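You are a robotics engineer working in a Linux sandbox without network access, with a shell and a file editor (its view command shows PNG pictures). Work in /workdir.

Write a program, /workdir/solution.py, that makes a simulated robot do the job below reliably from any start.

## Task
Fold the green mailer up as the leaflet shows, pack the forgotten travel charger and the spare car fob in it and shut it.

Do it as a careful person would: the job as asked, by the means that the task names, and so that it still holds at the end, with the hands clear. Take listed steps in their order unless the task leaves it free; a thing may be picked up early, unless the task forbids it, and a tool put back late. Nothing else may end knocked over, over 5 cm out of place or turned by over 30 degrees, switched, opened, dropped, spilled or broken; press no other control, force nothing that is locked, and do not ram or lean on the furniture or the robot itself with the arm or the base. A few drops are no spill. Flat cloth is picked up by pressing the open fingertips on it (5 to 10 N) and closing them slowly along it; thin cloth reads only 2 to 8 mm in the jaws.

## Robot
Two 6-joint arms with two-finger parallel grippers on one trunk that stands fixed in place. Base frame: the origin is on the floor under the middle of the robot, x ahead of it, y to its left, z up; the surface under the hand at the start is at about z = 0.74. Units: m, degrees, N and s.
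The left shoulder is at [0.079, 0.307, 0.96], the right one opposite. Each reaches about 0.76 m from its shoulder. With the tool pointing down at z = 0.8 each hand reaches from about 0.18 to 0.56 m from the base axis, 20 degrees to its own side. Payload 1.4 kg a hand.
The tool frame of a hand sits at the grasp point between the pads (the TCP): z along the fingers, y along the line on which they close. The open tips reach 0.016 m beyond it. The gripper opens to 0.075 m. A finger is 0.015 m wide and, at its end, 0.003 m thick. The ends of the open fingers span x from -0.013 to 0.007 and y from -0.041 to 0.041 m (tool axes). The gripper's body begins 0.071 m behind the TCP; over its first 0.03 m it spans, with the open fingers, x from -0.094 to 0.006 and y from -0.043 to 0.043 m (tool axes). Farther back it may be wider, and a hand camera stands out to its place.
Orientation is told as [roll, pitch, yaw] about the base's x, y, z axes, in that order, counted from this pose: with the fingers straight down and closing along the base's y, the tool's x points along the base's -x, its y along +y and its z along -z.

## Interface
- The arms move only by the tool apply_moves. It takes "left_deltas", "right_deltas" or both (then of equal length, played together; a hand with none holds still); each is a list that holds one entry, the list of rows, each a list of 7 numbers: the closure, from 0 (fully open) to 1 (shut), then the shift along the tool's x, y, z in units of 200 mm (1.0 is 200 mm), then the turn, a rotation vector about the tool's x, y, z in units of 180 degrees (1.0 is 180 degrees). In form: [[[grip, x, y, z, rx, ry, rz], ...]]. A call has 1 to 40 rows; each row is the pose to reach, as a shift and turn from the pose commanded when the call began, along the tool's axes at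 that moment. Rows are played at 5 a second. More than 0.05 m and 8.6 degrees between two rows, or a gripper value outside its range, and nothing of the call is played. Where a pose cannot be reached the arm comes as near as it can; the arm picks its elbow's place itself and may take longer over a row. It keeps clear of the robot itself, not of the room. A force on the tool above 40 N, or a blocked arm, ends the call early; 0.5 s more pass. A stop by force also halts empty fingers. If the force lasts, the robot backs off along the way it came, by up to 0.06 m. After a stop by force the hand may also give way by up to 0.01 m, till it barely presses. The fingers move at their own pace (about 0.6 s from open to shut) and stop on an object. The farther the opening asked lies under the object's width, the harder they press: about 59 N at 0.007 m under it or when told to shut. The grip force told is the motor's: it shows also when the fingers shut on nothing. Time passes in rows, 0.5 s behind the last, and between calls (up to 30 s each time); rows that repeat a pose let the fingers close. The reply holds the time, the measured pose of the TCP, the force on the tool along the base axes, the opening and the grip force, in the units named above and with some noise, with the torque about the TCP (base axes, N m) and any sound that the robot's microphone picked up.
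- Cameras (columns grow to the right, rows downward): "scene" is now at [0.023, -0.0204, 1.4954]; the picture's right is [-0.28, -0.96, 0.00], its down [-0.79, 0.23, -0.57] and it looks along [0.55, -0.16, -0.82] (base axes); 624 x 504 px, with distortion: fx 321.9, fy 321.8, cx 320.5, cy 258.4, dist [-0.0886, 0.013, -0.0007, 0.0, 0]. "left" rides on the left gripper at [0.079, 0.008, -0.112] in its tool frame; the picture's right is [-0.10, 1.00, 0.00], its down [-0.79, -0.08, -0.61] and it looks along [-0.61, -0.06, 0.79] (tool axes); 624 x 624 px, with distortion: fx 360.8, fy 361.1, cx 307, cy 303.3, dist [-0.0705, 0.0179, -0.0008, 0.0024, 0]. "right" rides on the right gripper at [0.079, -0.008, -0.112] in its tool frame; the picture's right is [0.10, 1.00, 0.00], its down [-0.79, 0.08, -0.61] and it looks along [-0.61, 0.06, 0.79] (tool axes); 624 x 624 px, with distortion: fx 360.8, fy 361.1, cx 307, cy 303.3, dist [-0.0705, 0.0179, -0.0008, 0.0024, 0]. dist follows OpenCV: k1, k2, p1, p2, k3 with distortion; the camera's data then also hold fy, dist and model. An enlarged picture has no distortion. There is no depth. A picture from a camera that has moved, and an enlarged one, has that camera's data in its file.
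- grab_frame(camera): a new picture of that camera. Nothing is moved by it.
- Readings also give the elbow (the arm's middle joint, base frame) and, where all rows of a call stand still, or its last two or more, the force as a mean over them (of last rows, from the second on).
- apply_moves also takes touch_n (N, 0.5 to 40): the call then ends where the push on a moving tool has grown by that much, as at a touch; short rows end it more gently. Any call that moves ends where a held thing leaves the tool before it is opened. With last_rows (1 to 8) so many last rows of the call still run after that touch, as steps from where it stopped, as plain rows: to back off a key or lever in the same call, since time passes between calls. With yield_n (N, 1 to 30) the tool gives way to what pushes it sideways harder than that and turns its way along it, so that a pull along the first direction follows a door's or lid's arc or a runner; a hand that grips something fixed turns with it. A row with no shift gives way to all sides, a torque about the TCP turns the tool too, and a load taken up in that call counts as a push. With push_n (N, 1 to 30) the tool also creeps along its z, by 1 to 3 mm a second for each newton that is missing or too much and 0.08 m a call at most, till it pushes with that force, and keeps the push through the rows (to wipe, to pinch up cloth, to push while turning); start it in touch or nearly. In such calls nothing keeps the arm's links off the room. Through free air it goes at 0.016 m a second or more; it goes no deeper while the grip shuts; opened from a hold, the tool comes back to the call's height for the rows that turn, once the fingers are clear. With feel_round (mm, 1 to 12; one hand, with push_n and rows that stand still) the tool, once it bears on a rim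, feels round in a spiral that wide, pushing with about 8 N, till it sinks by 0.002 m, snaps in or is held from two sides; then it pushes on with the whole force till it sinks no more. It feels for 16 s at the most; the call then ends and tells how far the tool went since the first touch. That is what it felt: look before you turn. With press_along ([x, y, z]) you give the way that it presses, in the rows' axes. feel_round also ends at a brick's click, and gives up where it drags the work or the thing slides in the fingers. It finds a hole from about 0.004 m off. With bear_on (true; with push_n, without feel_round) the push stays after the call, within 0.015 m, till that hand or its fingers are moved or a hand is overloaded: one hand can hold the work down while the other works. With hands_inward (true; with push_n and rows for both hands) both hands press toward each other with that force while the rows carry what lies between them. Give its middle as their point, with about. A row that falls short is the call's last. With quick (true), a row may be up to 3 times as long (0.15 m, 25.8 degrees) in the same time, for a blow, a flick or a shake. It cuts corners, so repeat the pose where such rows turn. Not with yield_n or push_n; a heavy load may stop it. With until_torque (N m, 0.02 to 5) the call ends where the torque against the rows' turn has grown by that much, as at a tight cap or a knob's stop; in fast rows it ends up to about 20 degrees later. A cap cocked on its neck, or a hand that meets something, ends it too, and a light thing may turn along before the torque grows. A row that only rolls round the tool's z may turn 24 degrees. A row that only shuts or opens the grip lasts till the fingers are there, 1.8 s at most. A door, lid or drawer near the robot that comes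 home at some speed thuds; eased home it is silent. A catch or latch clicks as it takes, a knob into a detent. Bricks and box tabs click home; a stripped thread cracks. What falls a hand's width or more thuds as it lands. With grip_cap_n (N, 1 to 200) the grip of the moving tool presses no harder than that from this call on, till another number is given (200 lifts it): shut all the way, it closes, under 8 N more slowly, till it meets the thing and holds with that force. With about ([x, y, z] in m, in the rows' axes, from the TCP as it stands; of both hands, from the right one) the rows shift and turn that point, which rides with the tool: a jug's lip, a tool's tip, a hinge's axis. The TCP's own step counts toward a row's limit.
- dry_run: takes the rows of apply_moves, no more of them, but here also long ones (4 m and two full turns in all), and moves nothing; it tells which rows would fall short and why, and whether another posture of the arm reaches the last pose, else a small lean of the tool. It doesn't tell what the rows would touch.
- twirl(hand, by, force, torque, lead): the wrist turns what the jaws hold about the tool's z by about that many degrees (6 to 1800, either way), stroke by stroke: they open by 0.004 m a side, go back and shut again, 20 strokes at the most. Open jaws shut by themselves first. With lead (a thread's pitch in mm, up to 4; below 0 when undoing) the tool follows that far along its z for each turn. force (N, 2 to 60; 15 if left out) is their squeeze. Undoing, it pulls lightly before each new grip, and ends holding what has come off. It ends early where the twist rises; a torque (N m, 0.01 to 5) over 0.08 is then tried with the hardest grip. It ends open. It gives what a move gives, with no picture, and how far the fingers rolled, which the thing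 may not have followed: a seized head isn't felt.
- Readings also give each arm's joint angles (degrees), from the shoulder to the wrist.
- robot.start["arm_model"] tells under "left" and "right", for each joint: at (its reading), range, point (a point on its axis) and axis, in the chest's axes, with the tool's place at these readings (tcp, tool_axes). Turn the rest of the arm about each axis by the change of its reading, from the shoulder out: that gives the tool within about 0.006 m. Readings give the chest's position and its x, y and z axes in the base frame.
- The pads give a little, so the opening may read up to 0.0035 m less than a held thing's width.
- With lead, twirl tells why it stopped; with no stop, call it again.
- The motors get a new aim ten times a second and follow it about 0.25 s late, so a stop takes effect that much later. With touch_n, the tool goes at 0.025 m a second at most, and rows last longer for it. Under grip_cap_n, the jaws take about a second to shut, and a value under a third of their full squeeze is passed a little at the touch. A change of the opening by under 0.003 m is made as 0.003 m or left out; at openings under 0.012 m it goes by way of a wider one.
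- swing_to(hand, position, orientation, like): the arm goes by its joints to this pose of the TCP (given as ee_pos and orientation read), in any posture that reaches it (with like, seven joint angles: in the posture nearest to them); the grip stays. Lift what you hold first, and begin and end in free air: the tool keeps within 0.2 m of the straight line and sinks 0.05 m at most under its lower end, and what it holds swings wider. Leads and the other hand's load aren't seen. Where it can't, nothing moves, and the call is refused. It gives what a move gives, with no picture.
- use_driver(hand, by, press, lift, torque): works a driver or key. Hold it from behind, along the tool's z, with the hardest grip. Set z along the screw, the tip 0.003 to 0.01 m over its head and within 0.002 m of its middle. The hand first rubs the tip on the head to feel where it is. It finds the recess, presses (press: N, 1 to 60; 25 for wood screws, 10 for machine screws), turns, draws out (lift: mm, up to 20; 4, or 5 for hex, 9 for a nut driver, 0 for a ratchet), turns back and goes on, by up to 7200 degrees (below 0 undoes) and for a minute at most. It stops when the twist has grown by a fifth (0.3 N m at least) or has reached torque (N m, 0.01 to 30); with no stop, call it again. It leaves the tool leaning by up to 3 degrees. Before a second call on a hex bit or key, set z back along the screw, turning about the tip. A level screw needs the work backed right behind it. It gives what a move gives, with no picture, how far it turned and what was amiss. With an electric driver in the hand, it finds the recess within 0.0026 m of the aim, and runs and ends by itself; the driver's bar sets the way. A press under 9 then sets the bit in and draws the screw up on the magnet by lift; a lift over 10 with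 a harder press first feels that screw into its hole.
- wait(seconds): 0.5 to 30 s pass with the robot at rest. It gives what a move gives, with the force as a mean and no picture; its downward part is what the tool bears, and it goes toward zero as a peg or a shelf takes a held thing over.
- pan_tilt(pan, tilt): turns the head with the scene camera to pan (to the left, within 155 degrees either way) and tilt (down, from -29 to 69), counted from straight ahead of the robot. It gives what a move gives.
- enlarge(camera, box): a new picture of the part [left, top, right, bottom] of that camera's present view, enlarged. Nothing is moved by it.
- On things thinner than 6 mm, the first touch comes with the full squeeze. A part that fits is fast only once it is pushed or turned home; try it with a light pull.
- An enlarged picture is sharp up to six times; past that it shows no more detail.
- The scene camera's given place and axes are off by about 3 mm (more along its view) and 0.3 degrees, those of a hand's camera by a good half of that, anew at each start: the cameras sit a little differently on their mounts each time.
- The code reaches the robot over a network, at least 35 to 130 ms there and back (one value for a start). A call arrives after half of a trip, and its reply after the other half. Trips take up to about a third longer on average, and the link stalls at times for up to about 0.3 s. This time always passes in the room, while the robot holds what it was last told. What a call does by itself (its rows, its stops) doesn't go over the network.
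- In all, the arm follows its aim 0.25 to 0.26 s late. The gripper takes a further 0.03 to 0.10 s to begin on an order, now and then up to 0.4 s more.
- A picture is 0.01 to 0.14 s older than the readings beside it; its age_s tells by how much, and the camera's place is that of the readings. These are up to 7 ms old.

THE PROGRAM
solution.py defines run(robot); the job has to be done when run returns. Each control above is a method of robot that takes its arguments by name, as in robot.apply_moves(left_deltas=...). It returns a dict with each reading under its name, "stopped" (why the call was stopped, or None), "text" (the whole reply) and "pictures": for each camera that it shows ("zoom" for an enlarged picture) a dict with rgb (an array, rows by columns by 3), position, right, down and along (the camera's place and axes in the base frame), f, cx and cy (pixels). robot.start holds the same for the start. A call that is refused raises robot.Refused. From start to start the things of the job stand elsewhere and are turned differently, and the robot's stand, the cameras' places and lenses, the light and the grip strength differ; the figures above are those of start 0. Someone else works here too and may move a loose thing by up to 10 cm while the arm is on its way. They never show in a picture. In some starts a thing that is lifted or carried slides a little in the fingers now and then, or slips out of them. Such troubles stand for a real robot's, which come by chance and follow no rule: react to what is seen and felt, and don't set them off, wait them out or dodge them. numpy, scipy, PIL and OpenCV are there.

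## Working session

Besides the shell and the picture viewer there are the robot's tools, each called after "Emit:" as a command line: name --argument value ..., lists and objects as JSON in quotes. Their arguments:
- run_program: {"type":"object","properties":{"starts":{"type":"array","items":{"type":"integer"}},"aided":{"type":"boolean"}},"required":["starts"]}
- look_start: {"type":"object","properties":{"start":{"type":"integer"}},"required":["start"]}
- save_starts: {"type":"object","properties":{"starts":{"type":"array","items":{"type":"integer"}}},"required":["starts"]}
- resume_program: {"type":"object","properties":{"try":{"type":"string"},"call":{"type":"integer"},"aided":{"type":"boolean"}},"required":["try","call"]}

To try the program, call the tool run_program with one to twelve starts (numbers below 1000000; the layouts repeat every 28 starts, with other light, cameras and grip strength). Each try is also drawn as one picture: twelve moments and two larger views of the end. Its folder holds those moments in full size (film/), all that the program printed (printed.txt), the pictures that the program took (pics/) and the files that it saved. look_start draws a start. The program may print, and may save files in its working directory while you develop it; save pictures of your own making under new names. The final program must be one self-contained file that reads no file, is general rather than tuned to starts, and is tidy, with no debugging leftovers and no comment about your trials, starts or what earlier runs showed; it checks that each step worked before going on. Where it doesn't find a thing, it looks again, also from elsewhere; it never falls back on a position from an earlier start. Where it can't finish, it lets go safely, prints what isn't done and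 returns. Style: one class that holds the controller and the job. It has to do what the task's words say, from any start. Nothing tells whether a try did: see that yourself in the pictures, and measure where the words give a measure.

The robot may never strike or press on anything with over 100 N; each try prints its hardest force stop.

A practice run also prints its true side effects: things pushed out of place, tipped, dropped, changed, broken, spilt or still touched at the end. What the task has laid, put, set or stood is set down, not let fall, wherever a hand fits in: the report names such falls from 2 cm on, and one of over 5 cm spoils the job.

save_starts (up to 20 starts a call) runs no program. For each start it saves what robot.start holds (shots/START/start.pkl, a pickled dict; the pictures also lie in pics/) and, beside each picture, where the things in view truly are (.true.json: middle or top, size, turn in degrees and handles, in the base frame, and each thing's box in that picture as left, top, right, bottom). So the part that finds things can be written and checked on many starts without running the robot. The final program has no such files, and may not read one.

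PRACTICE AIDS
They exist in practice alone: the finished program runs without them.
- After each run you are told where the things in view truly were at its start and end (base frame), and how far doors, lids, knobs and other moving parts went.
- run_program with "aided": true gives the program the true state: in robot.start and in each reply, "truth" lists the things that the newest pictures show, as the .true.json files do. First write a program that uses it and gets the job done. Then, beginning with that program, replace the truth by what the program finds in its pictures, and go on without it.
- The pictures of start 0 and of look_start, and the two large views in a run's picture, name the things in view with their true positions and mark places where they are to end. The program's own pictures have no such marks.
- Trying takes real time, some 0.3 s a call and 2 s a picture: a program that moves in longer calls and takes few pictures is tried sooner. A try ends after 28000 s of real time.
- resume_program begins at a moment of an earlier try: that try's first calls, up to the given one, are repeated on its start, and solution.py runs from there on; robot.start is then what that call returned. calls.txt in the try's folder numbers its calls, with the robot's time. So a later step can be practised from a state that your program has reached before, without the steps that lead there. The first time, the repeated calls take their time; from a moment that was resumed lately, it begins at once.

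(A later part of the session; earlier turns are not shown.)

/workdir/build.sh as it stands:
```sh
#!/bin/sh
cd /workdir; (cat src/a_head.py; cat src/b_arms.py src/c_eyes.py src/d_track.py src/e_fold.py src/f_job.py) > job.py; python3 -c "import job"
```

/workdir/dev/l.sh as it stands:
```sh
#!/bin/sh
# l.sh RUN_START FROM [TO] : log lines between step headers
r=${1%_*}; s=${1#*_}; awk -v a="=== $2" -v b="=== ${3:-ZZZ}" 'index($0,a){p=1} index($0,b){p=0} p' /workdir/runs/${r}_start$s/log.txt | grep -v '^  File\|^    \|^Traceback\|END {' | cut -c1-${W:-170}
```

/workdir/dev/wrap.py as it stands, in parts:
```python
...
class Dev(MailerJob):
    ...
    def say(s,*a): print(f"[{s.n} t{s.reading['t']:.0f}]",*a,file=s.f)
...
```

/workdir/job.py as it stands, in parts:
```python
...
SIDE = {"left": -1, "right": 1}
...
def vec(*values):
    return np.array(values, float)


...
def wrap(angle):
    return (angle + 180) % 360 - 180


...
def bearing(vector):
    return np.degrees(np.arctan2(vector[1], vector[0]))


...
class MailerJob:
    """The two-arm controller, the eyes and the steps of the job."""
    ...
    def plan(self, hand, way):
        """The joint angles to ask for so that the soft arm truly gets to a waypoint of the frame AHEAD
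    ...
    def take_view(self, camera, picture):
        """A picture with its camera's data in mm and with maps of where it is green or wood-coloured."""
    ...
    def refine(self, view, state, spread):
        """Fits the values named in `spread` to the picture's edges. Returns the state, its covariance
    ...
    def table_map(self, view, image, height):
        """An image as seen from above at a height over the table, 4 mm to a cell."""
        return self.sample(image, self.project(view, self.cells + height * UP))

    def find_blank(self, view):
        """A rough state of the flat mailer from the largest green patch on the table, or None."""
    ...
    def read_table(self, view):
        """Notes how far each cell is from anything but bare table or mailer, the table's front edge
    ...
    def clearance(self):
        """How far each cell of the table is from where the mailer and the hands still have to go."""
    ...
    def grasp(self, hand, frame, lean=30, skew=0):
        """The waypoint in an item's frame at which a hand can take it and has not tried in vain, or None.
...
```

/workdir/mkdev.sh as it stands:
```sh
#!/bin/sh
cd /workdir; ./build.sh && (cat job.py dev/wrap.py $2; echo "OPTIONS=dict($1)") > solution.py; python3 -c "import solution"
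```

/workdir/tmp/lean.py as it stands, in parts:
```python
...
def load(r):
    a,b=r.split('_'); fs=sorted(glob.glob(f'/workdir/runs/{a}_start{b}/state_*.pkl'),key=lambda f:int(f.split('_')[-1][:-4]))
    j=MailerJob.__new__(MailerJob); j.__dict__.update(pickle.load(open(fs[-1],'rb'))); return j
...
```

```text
truly, at the start (base frame, m): green mailer middle [0.386, -0.129, 0.741], turned -84.0 degrees; forgotten travel charger middle [0.536, 0.246, 0.75], turned 26.0 degrees; green mailer inside top [0.39, -0.128, 0.743], turned -84.0 degrees; spare car fob middle [0.486, -0.429, 0.748], turned -79.0 degrees; green mailer right front ear middle [0.309, -0.256, 0.741], turned to -0.0 degrees (shut 90.0, open 0.0); green mailer right outer wall middle [0.4, -0.258, 0.741], turned to -0.0 degrees (shut 90.0, open 0.0); green mailer right wall top middle [0.404, -0.295, 0.741], turned to 0.0 degrees (shut 90.0, open 0.0); green mailer right inner wall middle [0.407, -0.331, 0.741], turned to 0.0 degrees (shut 90.0, open 0.0); green mailer front wall middle [0.296, -0.138, 0.741], turned to 0.0 degrees (shut 90.0, open 0.0); green mailer right back ear middle [0.488, -0.237, 0.741], turned to 0.0 degrees (shut 90.0, open 0.0); green mailer back wall middle [0.477, -0.119, 0.741], turned to -0.0 degrees (shut 90.0, open 0.0); green mailer right lid wing middle [0.577, -0.219, 0.741], turned to 0.0 degrees (shut 90.0, open 0.0); green mailer left front ear middle [0.284, -0.02, 0.741], turned to -0.0 degrees (shut 90.0, open 0.0); green mailer left inner wall middle [0.365, 0.073, 0.741], turned to 0.0 degrees (shut 90.0, open 0.0); green mailer left outer wall middle [0.372, 0.001, 0.741], turned to -0.0 degrees (shut 90.0, open 0.0); green mailer lid middle [0.565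, -0.11, 0.741], turned to -0.0 degrees (shut 90.0, open 0.0)
truly, at the end (base frame, m): green mailer middle [0.406, 0.0, 0.741], turned -93.0 degrees; forgotten travel charger middle [0.412, 0.032, 0.753], turned -3.0 degrees; green mailer right wall top middle [0.401, -0.094, 0.809], turned to 89.8 degrees (shut 90.0, open 0.0); green mailer left wall top middle [0.412, 0.093, 0.808], turned to 90.4 degrees (shut 90.0, open 0.0); green mailer right front ear middle [0.369, -0.092, 0.774], turned to 89.5 degrees (shut 90.0, open 0.0); green mailer right outer wall middle [0.401, -0.097, 0.775], turned to 89.6 degrees (shut 90.0, open 0.0); green mailer left front ear middle [0.379, 0.094, 0.774], turned to 89.5 degrees (shut 90.0, open 0.0); green mailer right inner wall middle [0.401, -0.09, 0.776], turned to 89.6 degrees (shut 90.0, open 0.0)
truly, parts that move: green mailer right front ear turns from 90 (shut) to 0 (open) degrees: -0 at the start, -9.7 to 145.1 on the way, 89.5 at the end; green mailer right outer wall turns from 90 (shut) to 0 (open) degrees: -0 at the start, -0 to 91.3 on the way, 89.6 at the end; green mailer right wall top turns from 90 (shut) to 0 (open) degrees: 0 at the start, -0.1 to 91 on the way, 89.8 at the end; green mailer right inner wall turns from 90 (shut) to 0 (open) degrees: 0 at the start, -0.1 to 112.8 on the way, 89.6 at the end; green mailer front wall turns from 90 (shut) to 0 (open) degrees: 0 at the start, 0 to 139.7 on the way, 89.2 at the end; green mailer right back ear turns from 90 (shut) to 0 (open) degrees: 0 at the start, -9.7 to 169 on the way, 89.5 at the end; green mailer back wall turns from 90 (shut) to 0 (open) degrees: -0 at the start, -0 to 139.7 on the way, 91.1 at the end; green mailer right lid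 wing turns from 90 (shut) to 0 (open) degrees: 0 at the start, 0 to 163.8 on the way, 94.9 at the end
The mailer is folded, packed and shut.

start 5057: the program ran to its end; ended at 200 s after 527 calls; force stops 0; side effects: none; picture: runs/081_start5057/film.png
truly, at the start (base frame, m): green mailer middle [0.456, -0.157, 0.741], turned -103.0 degrees; forgotten travel charger middle [0.638, 0.025, 0.75], turned 27.0 degrees; green mailer inside top [0.46, -0.158, 0.743], turned -103.0 degrees; spare car fob middle [0.55, -0.478, 0.748], turned 73.0 degrees; green mailer right inner wall middle [0.409, -0.354, 0.741], turned to 0.0 degrees (shut 90.0, open 0.0); green mailer right wall top middle [0.418, -0.319, 0.741], turned to 0.0 degrees (shut 90.0, open 0.0); green mailer right front ear middle [0.341, -0.251, 0.741], turned to -0.0 degrees (shut 90.0, open 0.0); green mailer right outer wall middle [0.426, -0.283, 0.741], turned to -0.0 degrees (shut 90.0, open 0.0); green mailer left inner wall middle [0.503, 0.041, 0.741], turned to 0.0 degrees (shut 90.0, open 0.0)
truly, at the end (base frame, m): green mailer middle [0.456, -0.157, 0.741], turned -103.0 degrees; forgotten travel charger middle [0.598, 0.274, 0.75], turned 85.0 degrees; green mailer inside top [0.46, -0.158, 0.743], turned -103.0 degrees; spare car fob middle [0.55, -0.478, 0.748], turned 73.0 degrees; green mailer right inner wall middle [0.409, -0.354, 0.741], turned to 0.0 degrees (shut 90.0, open 0.0); green mailer right wall top middle [0.418, -0.319, 0.741], turned to 0.0 degrees (shut 90.0, open 0.0); green mailer right front ear middle [0.341, -0.251, 0.741], turned to -0.0 degrees (shut 90.0, open 0.0); green mailer right outer wall middle [0.426, -0.283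, 0.741], turned to -0.0 degrees (shut 90.0, open 0.0); green mailer right back ear middle [0.516, -0.293, 0.741], turned to 0.0 degrees (shut 90.0, open 0.0); green mailer front wall middle [0.368, -0.136, 0.741], turned to 0.0 degrees (shut 90.0, open 0.0); green mailer right lid wing middle [0.606, -0.305, 0.741], turned to 0.0 degrees (shut 90.0, open 0.0); green mailer back wall middle [0.545, -0.178, 0.741], turned to -0.0 degrees (shut 90.0, open 0.0)
truly, parts that move: green mailer right inner wall turns from 90 (shut) to 0 (open) degrees: 0 at the start, 0 to 0 on the way, 0 at the end; green mailer right wall top turns from 90 (shut) to 0 (open) degrees: 0 at the start, 0 to 0 on the way, 0 at the end; green mailer right front ear turns from 90 (shut) to 0 (open) degrees: -0 at the start, -0 to -0 on the way, -0 at the end; green mailer right outer wall turns from 90 (shut) to 0 (open) degrees: -0 at the start, -0 to -0 on the way, -0 at the end; green mailer left inner wall turns from 90 (shut) to 0 (open) degrees: 0 at the start, 0 to 0 on the way, 0 at the end; green mailer right back ear turns from 90 (shut) to 0 (open) degrees: 0 at the start, 0 to 0 on the way, 0 at the end; green mailer front wall turns from 90 (shut) to 0 (open) degrees: 0 at the start, 0 to 0 on the way, 0 at the end; green mailer right lid wing turns from 90 (shut) to 0 (open) degrees: 0 at the start, 0 to 0 on the way, 0 at the end
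clear the fob out of the way: there is no free spot for the fob
clear the fob out of the way: there is no free spot for the fob
clear the fob out of the way: there is no free spot for the fob
clear the fob out of the way: there is no free spot for the fob
clear the fob out of the way: there is no free spot for the fob
clear the fob out of the way: there is no free spot for the fob
Not done: clear the fob out of the way and all after it (it did not work in several tries).
```

```bash
cd /workdir; ls runs/081_start5057/pics | grep png | tr '\n' ' '; awk '{print $4}' runs/081_start5057/calls.txt | uniq -c | tail -22 | tr '\n' ';'; cat > tmp/s1.py <<'X'
import sys,pickle; sys.path[:0]=['/workdir','/workdir/dev']
from job import *; from pics import *
def setup(run,mailer):
    class R: start=pickle.load(open('/workdir/shots/300/start.pkl','rb'))
    j=MailerJob(R); d=f'/workdir/runs/{run}/pics/'
    v=j.take_view('scene',load(d+'004_scene.png')); j.mailer=j.find_blank(v); v=j.overview=j.take_view('scene',load(d+'005_scene.png'))
    j.mailer=j.refine(v,j.mailer,{'x':10,'y':10,'yaw':3})[0]; j.read_table(v)
    j.lid_hand = "right" if abs(wrap(j.mailer["yaw"])) > 90 else "left"
    j.goal = {"x": np.clip(j.front_edge + 80, 397, 420), "y": 40 * SIDE[j.lid_hand], "yaw": -90 - 90 * SIDE[j.lid_hand]}
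    return j,v
def draw(j,v):
    im=j.table_map(v,v['rgb'],0).clip(0,255).astype('u1')[...,::-1].copy(); o=im.copy()
    o[j.room==0]=o[j.room==0]//2+np.array([0,0,110],'u1'); ok=np.minimum(j.clearance()-62,j.room-55)>0; o[ok]=o[ok]//2+np.array([120,0,0],'u1')
    return [cv2.resize(i[::-1,::-1],None,fx=2,fy=2,interpolation=cv2.INTER_NEAREST) for i in (im,o)]
if __name__=='__main__':
    out=[]
    for run in sys.argv[1:]:
        j,v=setup(run,None); print(run,{k:round(j.mailer[k]) for k in('x','y','yaw')},j.goal,j.front_edge,j.back_limit,v['wood']); out.append(np.hstack(draw(j,v)))
    cv2.imwrite('/workdir/tmp/a.png',np.vstack(out))
X
python3 tmp/s1.py 081_start5057 069_start3041
```

```text
000_left.png 000_right.png 000_scene.png 004_scene.png 005_scene.png 006_zoom.png 009_left.png 010_right.png 014_left.png 015_right.png 019_left.png 020_right.png 024_left.png 025_right.png 029_left.png 030_right.png 033_zoom.png 034_zoom.png 038_scene.png 039_zoom.png 047_left.png 050_left.png 066_scene.png 067_zoom.png 069_zoom.png 072_scene.png 073_zoom.png 149_zoom.png 152_scene.png 153_zoom.png 229_zoom.png 232_scene.png 233_zoom.png 308_zoom.png 311_scene.png 312_zoom.png 387_zoom.png 390_scene.png 391_zoom.png 465_zoom.png 468_scene.png 469_zoom.png 543_zoom.png       1 enlarge;     62 dry_run;      1 apply_moves;      1 dry_run;      1 apply_moves;      1 swing_to;      1 dry_run;      1 apply_moves;      1 dry_run;      1 apply_moves;      1 swing_to;      1 enlarge;      1 dry_run;      1 apply_moves;      1 dry_run;      1 apply_moves;      1 swing_to;      1 dry_run;      1 apply_moves;      1 dry_run;      1 apply_moves;      1 swing_to;081_start5057 {'x': 458, 'y': -167, 'yaw': -103} {'x': np.float64(416.0), 'y': 40, 'yaw': -180} 336.0 844.0 [191.54977 159.39348 120.45553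]
069_start3041 {'x': 460, 'y': -156, 'yaw': -104} {'x': np.float64(420.0), 'y': 40, 'yaw': -180} 340.0 840.0 [187.94229 170.69852 135.44412]
```

View /workdir/tmp/a.png

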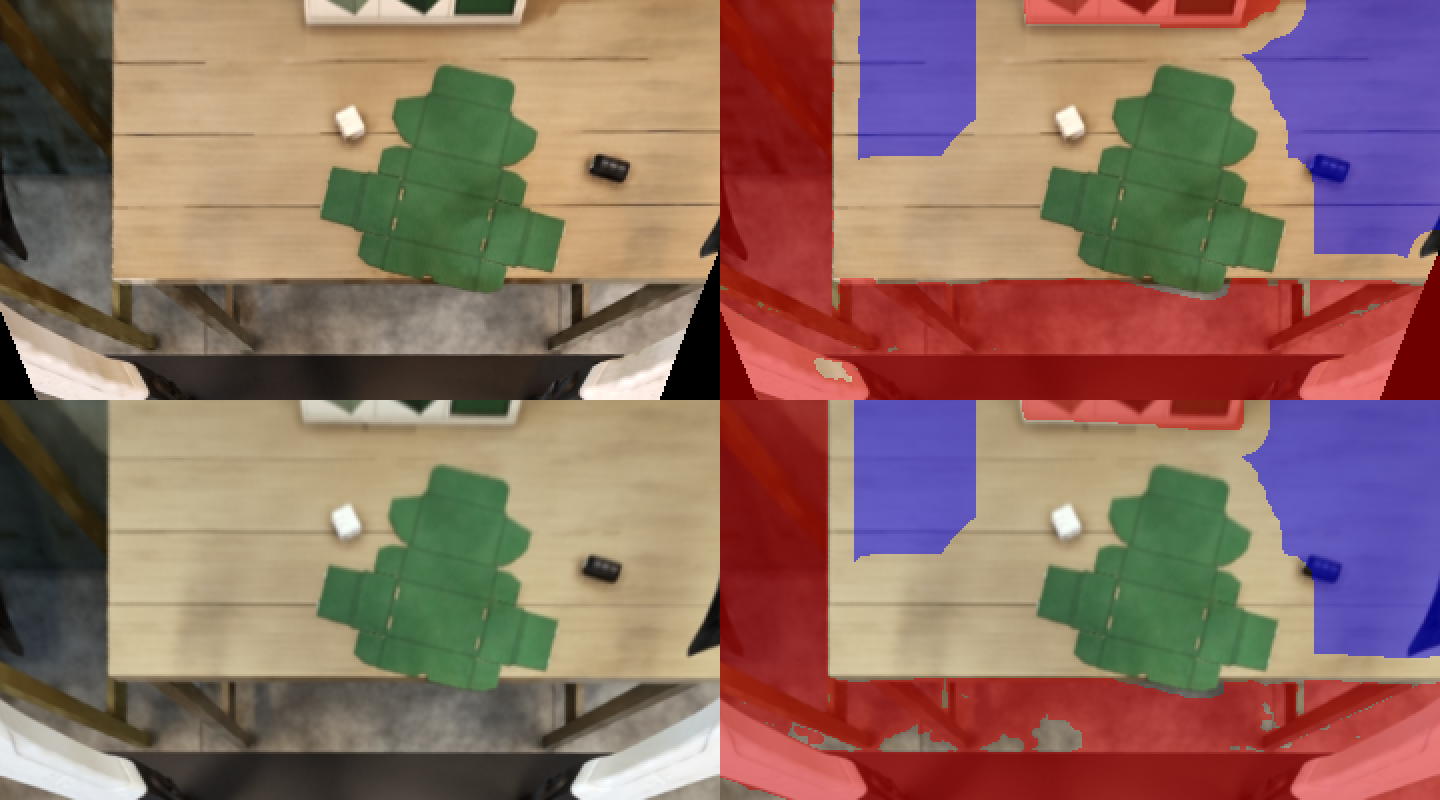

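```bash
cd /workdir; cat > tmp/s2.py <<'X'
from s1 import *
j,v=setup('081_start5057',None); j.can_go=lambda h,p:min(j.plan(h,w)[1] for w in p)>=5
rng=np.random.default_rng(0); fr=dict(x=550,y=-478,yaw=73)
for t in range(8):
    j.errors['right'][:6]=rng.normal(size=6)*(t>0)*np.repeat([1.5,3],3)
    c=next(((s,l) for s in (0,-15,15,-30,30,-45,45) for l in (30,45,10,-20) if j.grasp('right',fr,l,s)),None)
    print(c,[bool(j.grasp('right',dict(x=x,y=-480,yaw=bearing(vec(x-79,-173,0))),c[1])) for x in (520,480,440,400)])
X
cd tmp; OMP_NUM_THREADS=1 python3 s2.py
```

```text
(-15, 30) [True, True, True, True]
(-15, 45) [True, True, True, True]
(-15, 30) [True, True, True, True]
(-15, 30) [True, True, True, True]
(-15, 30) [True, True, True, True]
(-15, 30) [True, True, True, True]
(-15, 30) [True, True, True, True]
(-15, 30) [True, True, True, True]
```

```bash
cd /workdir; cat > dev/x_grasp.py <<'X'

class Dev(Dev):
    def grasp(s,h,f,lean=30,skew=0):
        n=s.n; r=super().grasp(h,f,lean,skew); s.say('grasp',h,vec(*f.values()),lean,skew,'dry',s.n-n,'ok' if r else None); return r
    def attempt(s,step): super().attempt(step._replace(tries=min(step.tries,2)))
X
./mkdev.sh "until='turn the flat'" dev/x_grasp.py && echo built
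```

```text
built
```

Emit:
run_program --starts '[5057]' --aided true

```text
start 5057: the program ran to its end; ended at 73 s after 92 calls; force stops 0; side effects: none; picture: runs/082_start5057/film.png
truly, at the start (base frame, m): green mailer middle [0.456, -0.157, 0.741], turned -103.0 degrees; forgotten travel charger middle [0.638, 0.025, 0.75], turned 27.0 degrees; green mailer inside top [0.46, -0.158, 0.743], turned -103.0 degrees; spare car fob middle [0.55, -0.478, 0.748], turned 73.0 degrees; green mailer right inner wall middle [0.409, -0.354, 0.741], turned to 0.0 degrees (shut 90.0, open 0.0); green mailer right wall top middle [0.418, -0.319, 0.741], turned to 0.0 degrees (shut 90.0, open 0.0); green mailer right front ear middle [0.341, -0.251, 0.741], turned to -0.0 degrees (shut 90.0, open 0.0); green mailer right outer wall middle [0.426, -0.283, 0.741], turned to -0.0 degrees (shut 90.0, open 0.0); green mailer left inner wall middle [0.503, 0.041, 0.741], turned to 0.0 degrees (shut 90.0, open 0.0)
truly, at the end (base frame, m): green mailer middle [0.456, -0.157, 0.741], turned -103.0 degrees; forgotten travel charger middle [0.598, 0.273, 0.75], turned 86.0 degrees; green mailer inside top [0.46, -0.158, 0.743], turned -103.0 degrees; spare car fob middle [0.524, -0.463, 0.748], turned 160.0 degrees; green mailer right inner wall middle [0.409, -0.354, 0.741], turned to 0.0 degrees (shut 90.0, open 0.0); green mailer right wall top middle [0.418, -0.319, 0.741], turned to 0.0 degrees (shut 90.0, open 0.0); green mailer right front ear middle [0.341, -0.251, 0.741], turned to -0.0 degrees (shut 90.0, open 0.0); green mailer right outer wall middle [0.426, -0.283, 0.741], turned to -0.0 degrees (shut 90.0, open 0.0);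 green mailer right back ear middle [0.516, -0.293, 0.741], turned to 0.0 degrees (shut 90.0, open 0.0); green mailer front wall middle [0.368, -0.136, 0.741], turned to 0.0 degrees (shut 90.0, open 0.0); green mailer right lid wing middle [0.606, -0.305, 0.741], turned to 0.0 degrees (shut 90.0, open 0.0); green mailer back wall middle [0.545, -0.178, 0.741], turned to -0.0 degrees (shut 90.0, open 0.0)
truly, parts that move: green mailer right inner wall turns from 90 (shut) to 0 (open) degrees: 0 at the start, 0 to 0 on the way, 0 at the end; green mailer right wall top turns from 90 (shut) to 0 (open) degrees: 0 at the start, 0 to 0 on the way, 0 at the end; green mailer right front ear turns from 90 (shut) to 0 (open) degrees: -0 at the start, -0 to -0 on the way, -0 at the end; green mailer right outer wall turns from 90 (shut) to 0 (open) degrees: -0 at the start, -0 to -0 on the way, -0 at the end; green mailer left inner wall turns from 90 (shut) to 0 (open) degrees: 0 at the start, 0 to 0 on the way, 0 at the end; green mailer right back ear turns from 90 (shut) to 0 (open) degrees: 0 at the start, 0 to 0 on the way, 0 at the end; green mailer front wall turns from 90 (shut) to 0 (open) degrees: 0 at the start, 0 to 0 on the way, 0 at the end; green mailer right lid wing turns from 90 (shut) to 0 (open) degrees: 0 at the start, 0 to 0 on the way, 0 at the end
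```

```bash
cd /workdir; grep "cal " runs/082_start5057/log.txt | cut -c1-200; W=260 dev/l.sh 082_5057 "clear the fob" | head -24
```

```text
[29 t29] cal left [ 1.   0.1 -0.  -0.9  1.6 -1.3 -1.5 -5.4  2.8 -0.   0.7 -0.5  0.  -0.  -0. ] misfit [0.9 0.9 0.5 0.8 1.2]
[29 t29] cal right [-1.4 -0.7  0.4  0.2 -1.6  1.3 -1.5 -9.   0.8 -0.5 -0.1 -0.5  0.1 -0.   0. ] misfit [0.6 1.3 0.5 0.9 0.8]
[61 t51] === clear the fob out of the way (wall 94)
[63 t53]  l[490,290,200] e[-1,-1,1] F[0,0,0] r[490,290,200] e[-1,0,1] F[0,0,0] | 
[65 t53] item fob [ 552.3 -493.3   74.3] err [  2.3 -15.3   1.3] 0.97
[65 t53] grasp right [ 552.3 -493.3   74.3] 30 0 dry 0 None
[65 t53] grasp right [ 552.3 -493.3   74.3] 30 0 dry 0 None
[65 t53] grasp right [ 552.3 -493.3   74.3] 45 0 dry 0 None
[65 t53] grasp right [ 552.3 -493.3   74.3] 10 0 dry 0 None
[65 t53] grasp right [ 552.3 -493.3   74.3] -20 0 dry 0 None
[65 t53] grasp right [ 552.3 -493.3   74.3] 30 -15 dry 0 None
[65 t53] grasp right [ 552.3 -493.3   74.3] 45 -15 dry 0 None
[65 t53] grasp right [ 552.3 -493.3   74.3] 10 -15 dry 0 None
[65 t53] grasp right [ 552.3 -493.3   74.3] -20 -15 dry 0 None
[66 t53] grasp right [ 552.3 -493.3   74.3] 30 15 dry 1 ok
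[67 t53] grasp right [ 520.  -480.   -21.4] 30 0 dry 1 ok
[68 t53] grasp right [ 520.  -480.   -21.4] 30 0 dry 1 ok
[69 t53] grasp right [ 552.3 -493.3   74.3] 30 15 dry 1 ok
[71 t58]  r[478,553,108] e[0,0,2] F[-2,1,0] | 
[72 t58] item fob [ 548.8 -494.8   71.7] err [ -1.2 -16.8  -1.3] 0.93
[74 t60]  r[485,549,44] e[-1,2,4] F[0,1,1] | 
[75 t60] gone? False
[77 t61]  r[495,549,7] e[-2,2,3] F[0,1,0] | 
[79 t64]  r[495,549,7] e[-2,1,3] F[3,0,0] w35.6 |  fob[556, -478, 88, 9]
[80 t64] grasp right [ 520.  -480.   -21.4] 30 0 dry 1 ok
[82 t67]  r[480,520,23] e[-2,-3,-5] F[2,1,0] w35.6 |  fob[523, -463, 159, 17]
```

```bash
cd /workdir && cat src/d_track.py
```

```text
    # ------------------------------------------------------------------ keeping track

    def glances(self):
        """Yields the usual view of the table, and then views with the head and the hands elsewhere."""
        yield self.grab()
        for pan, way in ((0, REST._replace(at=vec(300, 290, 290))), (30, REST), (-30, REST)):
            self.move(dict.fromkeys(HANDS, [way]), 230, AHEAD)
            self.call("pan_tilt", pan=pan, tilt=HEAD_TILT)
            view = self.grab()
            try:
                yield view
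            finally:
                self.call("pan_tilt", pan=0, tilt=HEAD_TILT)

    def survey(self):
        """Finds the flat mailer and the free room on the table, and chooses where to fold."""
        self.rest()
        self.call("pan_tilt", pan=0, tilt=HEAD_TILT)
        self.mailer = next(filter(None, map(self.find_blank, self.glances())), None)
        if self.mailer is None:
            raise RuntimeError("no flat green mailer is to be seen")
        self.overview = self.grab()
        self.look()
        self.read_table(self.overview)
        self.lid_hand = "right" if abs(wrap(self.mailer["yaw"])) > 90 else "left"
        self.goal = {"x": np.clip(self.front_edge + 80, 397, 420), "y": 40 * SIDE[self.lid_hand],
                     "yaw": -90 - 90 * SIDE[self.lid_hand]}

    def relocate(self):
        """Searches the whole picture for a mailer that may have moved far."""
        view = self.grab()
        for span in (130, 40):
            self.mailer = self.scan(view, self.mailer, {
                key: (self.mailer[key] - span * scale, self.mailer[key] + span * scale)
                for key, scale in (("x", 1), ("y", 1), ("yaw", 0.35))})

    def look(self, ranges=None):
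        """Brings the mailer's state up to date. `ranges` names the creases that have been worked on."""
        ranges = {name: span for name, span in (ranges or {}).items() if name not in self.fixed}
        for again in (False, True):
            if again:
                self.relocate()
            corners = np.vstack(self.outlines(self.mailer))
            view = self.enlarge(np.vstack([corners + (35, 35, 20), corners - (35, 35, 0)]))
            loose = [name for name in CREASES if name not in self.fixed]
            state = {**self.mailer, **{name: 0.0 for name in loose if abs(self.mailer[name]) < 5}}
            spread = {"x": 10, "y": 10, "yaw": 3}
            spread.update({name: 2.5 if state[name] == 0 else 6 for name in loose})
            spread.update(dict.fromkeys(ranges, 8))
            state = self.scan(view, state, ranges)
            state = self.refine(view, state, spread)[0]
            state = self.scan(view, state, ranges)
            state, _, support = self.refine(view, state, spread)
            plain = (self.silhouette(view, state) > 0) & ~self.label_pixels(view, state)
            wood_share = cv2.morphologyEx(view["warm"], cv2.MORPH_OPEN, np.ones((7, 7)))[plain].mean()
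            if wood_share < 0.08 and sum(support.values()) > 25:
                self.mailer = state
                return
        raise RuntimeError("the mailer does not look as it should")

    def look_from_side(self, hand):
        """Reads the angles of the lid and the tuck flap with a hand's camera, as the head sees the flap badly."""
        self.move({hand: [SIDE_VIEW] * 2})
        view = self.hand_view(hand)
        self.stand_by(hand)
        state = self.scan(view, {**self.mailer, **dict.fromkeys(CAMERA_SHIFT + CAMERA_TURN, 0.0)}, {"tuck": (20, 120)})
        state = self.refine(view, state, {**dict.fromkeys(CAMERA_SHIFT, 4), **dict.fromkeys(CAMERA_TURN, 1),
                                          "lid": 5, "tuck": 10})[0]
        self.mailer.update(lid=state["lid"] + 1, tuck=state["tuck"])

    def apart(self, frame):
        """How far the mailer is from a frame, and how far it is turned from it."""
        return (np.hypot(frame["x"] - self.mailer["x"], frame["y"] - self.mailer["y"]),
                abs(wrap(frame["yaw"] - self.mailer["yaw"])))

    def near_goal(self, distance, angle):
        return all(np.less(self.apart(self.goal), (distance, angle)))

    def toward_goal(self, share):
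        """The mailer's state a share of the way to its goal."""
        way = {key: self.goal[key] - self.mailer[key] for key in ("x", "y", "yaw")}
        way["yaw"] = wrap(way["yaw"])
        return {**self.mailer, **{key: self.mailer[key] + share * part for key, part in way.items()}}

    def find_item(self, name):
        """Looks for an item on the table: its place as a frame with u along its length."""
        self.rest()
        for view in self.glances():
            for middle in (spot for light in (1, 1.3, 0.7) for spot in self.item_candidates(view, name, light)[:3]):
                close = self.enlarge(middle + 70 * np.array([U, V, -U, -V]), view)
                frame, match = self.fit_item(close, name, {"x": middle[0], "y": middle[1], "yaw": 0})
                if match > 0.75:
                    return frame
        raise RuntimeError(f"the {name} is not to be seen")

    # ------------------------------------------------------------------ handling the items

    def clearance(self):
        """How far each cell of the table is from where the mailer and the hands still have to go."""
        xs, ys = self.cells[..., 0] - self.goal["x"], np.abs(self.cells[..., 1])
        needed = np.hypot(xs, ys) < 130
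        if len(self.rolled) < 2:
            needed = (np.hypot(xs, (ys - 20).clip(0)) < 245) | (ys < np.where(np.abs(xs - 30) < 80, 410, 145))
        needed = needed.astype(np.uint8)
        for share in np.linspace(0, 1, 9):
            for outline in self.outlines(self.toward_goal(share)):
                cv2.fillPoly(needed, [((outline - self.cells[0, 0])[:, 1::-1] / 4).astype(np.int32)], 1)
        return 4 * cv2.distanceTransform(1 - needed, cv2.DIST_L2, 5)

    @staticmethod
    def approach(way):
        """The waypoints down to a grip: for aiming, for a last look, before the item, and the grip itself."""
        return [shifted(backed(way, 30), 0, 0, 75), shifted(backed(way, 20), 0, 0, 20), backed(way, 20), way]

    def can_go(self, hand, path):
        """Whether the arm gets through waypoints of the frame AHEAD without meeting the robot itself."""
        if min(self.plan(hand, way)[1] for way in path) < 5:
            return False
        poses = [(*self.forward(hand, self.plan(hand, way)[0])[:2], way.gap) for way in path]
        return "fall short" not in self.call("dry_run", **self.deltas({hand: poses}, len(poses)))["text"]

    def grasp(self, hand, frame, lean=30, skew=0):
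        """The waypoint in an item's frame at which a hand can take it and has not tried in vain, or None.
        Without skew the jaws shut on its long sides."""
        def lens(grip):
            way = self.placed(hand, grip, frame)
            return way.at + way.axes @ (79, 0, -128)

        grips = [Way(7 * UP, tool(camera, lean), OPEN) for camera in (skew, skew + 180)]
        for grip in sorted(grips, key=lambda grip: np.linalg.norm((lens(grip) - SHOULDER)[:2])):
            way = self.placed(hand, grip, frame)
            tried = any(np.linalg.norm(way.at - other.at) < 12 and np.abs(way.axes - other.axes).max() < 0.12
                        for other in self.failed_grips[hand])
            path = self.approach(way) + self.approach(shifted(way, -8, -12, -3))
            if lens(grip)[1] > 185 and not tried and self.can_go(hand, path):
                return grip
        return None

    def is_gone(self, view, name, frame):
        """Whether bare table shows where an item's top should be."""
        top = ITEMS[name] * np.array([(u, v, 1) for u in np.linspace(-0.4, 0.4, 9) for v in np.linspace(-0.3, 0.3, 5)])
        pixels = self.project(view, top @ spin(UP, frame["yaw"]).T + (frame["x"], frame["y"], TABLE))
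        colour, paleness = self.tint(view, self.wood_near(view, frame))
        return self.sample(np.float32((paleness < 0.25) & (colour[..., 0] > 0.45)), pixels).mean() > 0.35

    def take(self, hand, name, frame, grip):
        """Aims at an item with the hand's camera and grips it. Returns the waypoint of the grip."""
        way = self.placed(hand, grip, frame)
        self.failed_grips[hand].append(way)
        self.move({hand: self.approach(way)[:1] * 3}, 230, AHEAD)
        frame, match = self.fit_item(self.hand_view(hand), name, frame, 8)
        _, near, before, way = self.approach(self.placed(hand, grip, frame))
        if match > 0.65:
            self.move({hand: [near] * 2}, 130, AHEAD)
        if match <= 0.65 or self.is_gone(self.hand_view(hand), name, frame):
            raise RuntimeError(f"the {name} is no longer where it was seen")
        self.move({hand: [before, way]}, 100, AHEAD)
        if self.where(hand, frame=AHEAD).at[2] > way.at[2] + 7:
            raise RuntimeError(f"the fingers did not get down beside the {name}")
        way = way._replace(gap=0)
        self.move({hand: [way]}, frame=AHEAD, squeeze=ITEM_GRIP)
        if not ITEMS[name][1] - 6 < self.width(hand) < OPEN - 6:
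            raise RuntimeError(f"the jaws did not shut on the {name}")
        self.failed_grips[hand].pop()
        self.loads[hand] = way
        return way

    def set_down(self, hand, way, frame):
        """Lowers the held item till it bears on what is under it, and lets go."""
        self.move({hand: [way._replace(force=-2 * UP)] * 2}, 60, frame, squeeze=ITEM_GRIP)
        way = way._replace(gap=self.width(hand) + 11)
        self.move({hand: [way] * 3 + [shifted(way, 0, -5, 105)]}, 130, frame, squeeze=ITEM_GRIP)
        del self.loads[hand]

    def park(self, name, frame):
        """Carries an item low over the table to the nearest spot that is out of the way and easy to reach."""
        hands = sorted(HANDS, key=lambda hand: SIDE[hand] * (frame["y"] + 60))
        skews = [turn + skew for skew in (0, -15, 15, -30, 30, -45, 45) for turn in SQUARE_GRIPS[name]]
        choices = ((hand, lean, skew) for hand in hands for skew in skews for lean in (30, 45, 10, -20)
                   if self.grasp(hand, frame, lean, skew))
        hand, lean, skew = next(choices, (None, 0, 0))
        if hand is None:
            raise RuntimeError(f"the {name} is out of reach")
        spots = self.cells[::3, ::3][(np.minimum(self.clearance() - 62, self.room - 55) > 0)[::3, ::3]]
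        outward = spots[:, :2] - (SHOULDER[1], -SIDE[hand] * SHOULDER[0])
        distance = np.linalg.norm(outward, axis=1)
        cost = np.hypot(spots[:, 0] - frame["x"], spots[:, 1] - frame["y"]) + np.abs(distance - 400).clip(70)
        cost[(distance > 540) | (distance < 300) | (SIDE[hand] * spots[:, 1] > -150)] = np.inf
        places = ({"x": spots[k, 0], "y": spots[k, 1], "yaw": bearing(outward[k])}
                  for k in np.argsort(cost)[:60] if np.isfinite(cost[k]))
        place = next((place for place in places if self.grasp(hand, place) and self.grasp(hand, place, lean)), None)
        if place is None:
            raise RuntimeError(f"there is no free spot for the {name}")
        source = self.take(hand, name, frame, self.grasp(hand, frame, lean, skew))
        target = self.placed(hand, self.grasp(hand, place, lean), place)._replace(gap=0)
        self.move({hand: [shifted(source, 0, 0, 16), shifted(target, 0, 0, 16)]}, 150, AHEAD, squeeze=ITEM_GRIP)
        self.set_down(hand, target, AHEAD)

    def make_handy(self, name):
        """Sees to it that an item lies out of the way and easy to take.
        Returns the hand for it, its frame and the grip."""
        for _ in range(3):
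            frame = self.find_item(name)
            hand = "left" if frame["y"] > 0 else "right"
            cell = (vec(frame["y"], frame["x"]) - self.cells[0, 0, 1::-1]) / 4
            grip = next(filter(None, (self.grasp(hand, frame, skew=turn) for turn in SQUARE_GRIPS[name])), None)
            if grip and self.sample(self.clearance(), cell[None], 99)[0] > 45:
                return hand, frame, grip
            self.park(name, frame)
        raise RuntimeError(f"the {name} does not stay out of the way")

    def pack(self, name):
        """Sets an item on the box's floor, the charger to the left and the fob to the right."""
        self.release()
        if self.is_packed(name):
            return
        hand, frame, grip = self.make_handy(name)
        source = self.take(hand, name, frame, grip)
        if min(abs(self.width(hand) + 1 - side) for side in ITEMS[name][:2]) > 5:
            raise RuntimeError(f"the {name} sits askew in the jaws")
        place = Way(vec(31 * SIDE[hand] * (1 if name == "fob" else -1), 4, 10), tool(-90, 30))
        lifted, beside = shifted(source, 0, 0, 16), self.placed(hand, place._replace(at=vec(240, -25, 25)))
        aside = shifted(lifted, max(beside.at[0] - lifted.at[0], 0), 0, 0)
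        self.move({hand: [lifted, aside, beside]}, 170, AHEAD, squeeze=ITEM_GRIP)
        self.look()
        self.move({hand: [place._replace(at=vec(160, -12, 25)), place._replace(at=vec(145, -8, 96)),
                          shifted(place, 0, -10, 86), shifted(place, 0, 0, 25)]}, 150, squeeze=ITEM_GRIP)
        self.set_down(hand, place, None)
        self.stand_by(hand)
        self.look()
        if not self.is_packed(name):
            raise RuntimeError(f"the {name} is not to be seen in the box")

    def is_packed(self, name):
        """Whether the item shows on the box's floor."""
        axes, origin = self.panel_frames(self.mailer)["base"]
        floor = np.array([(u, v, 15) for u in range(-78, 79, 3) for v in range(-22, 50, 3)]) @ axes.T + origin
        view = self.enlarge(floor)
        pixels = self.project(view, floor)
        brightness = (self.sample(view["rgb"], pixels) / view["wood"]).max(axis=1)
        alike = brightness > 0.6 if name == "charger" else brightness < 0.45
        alike &= self.sample(view["green"], pixels) < 0.5
        return 9 * alike.sum() > 0.3 * ITEMS[name][0] * ITEMS[name][1]
```

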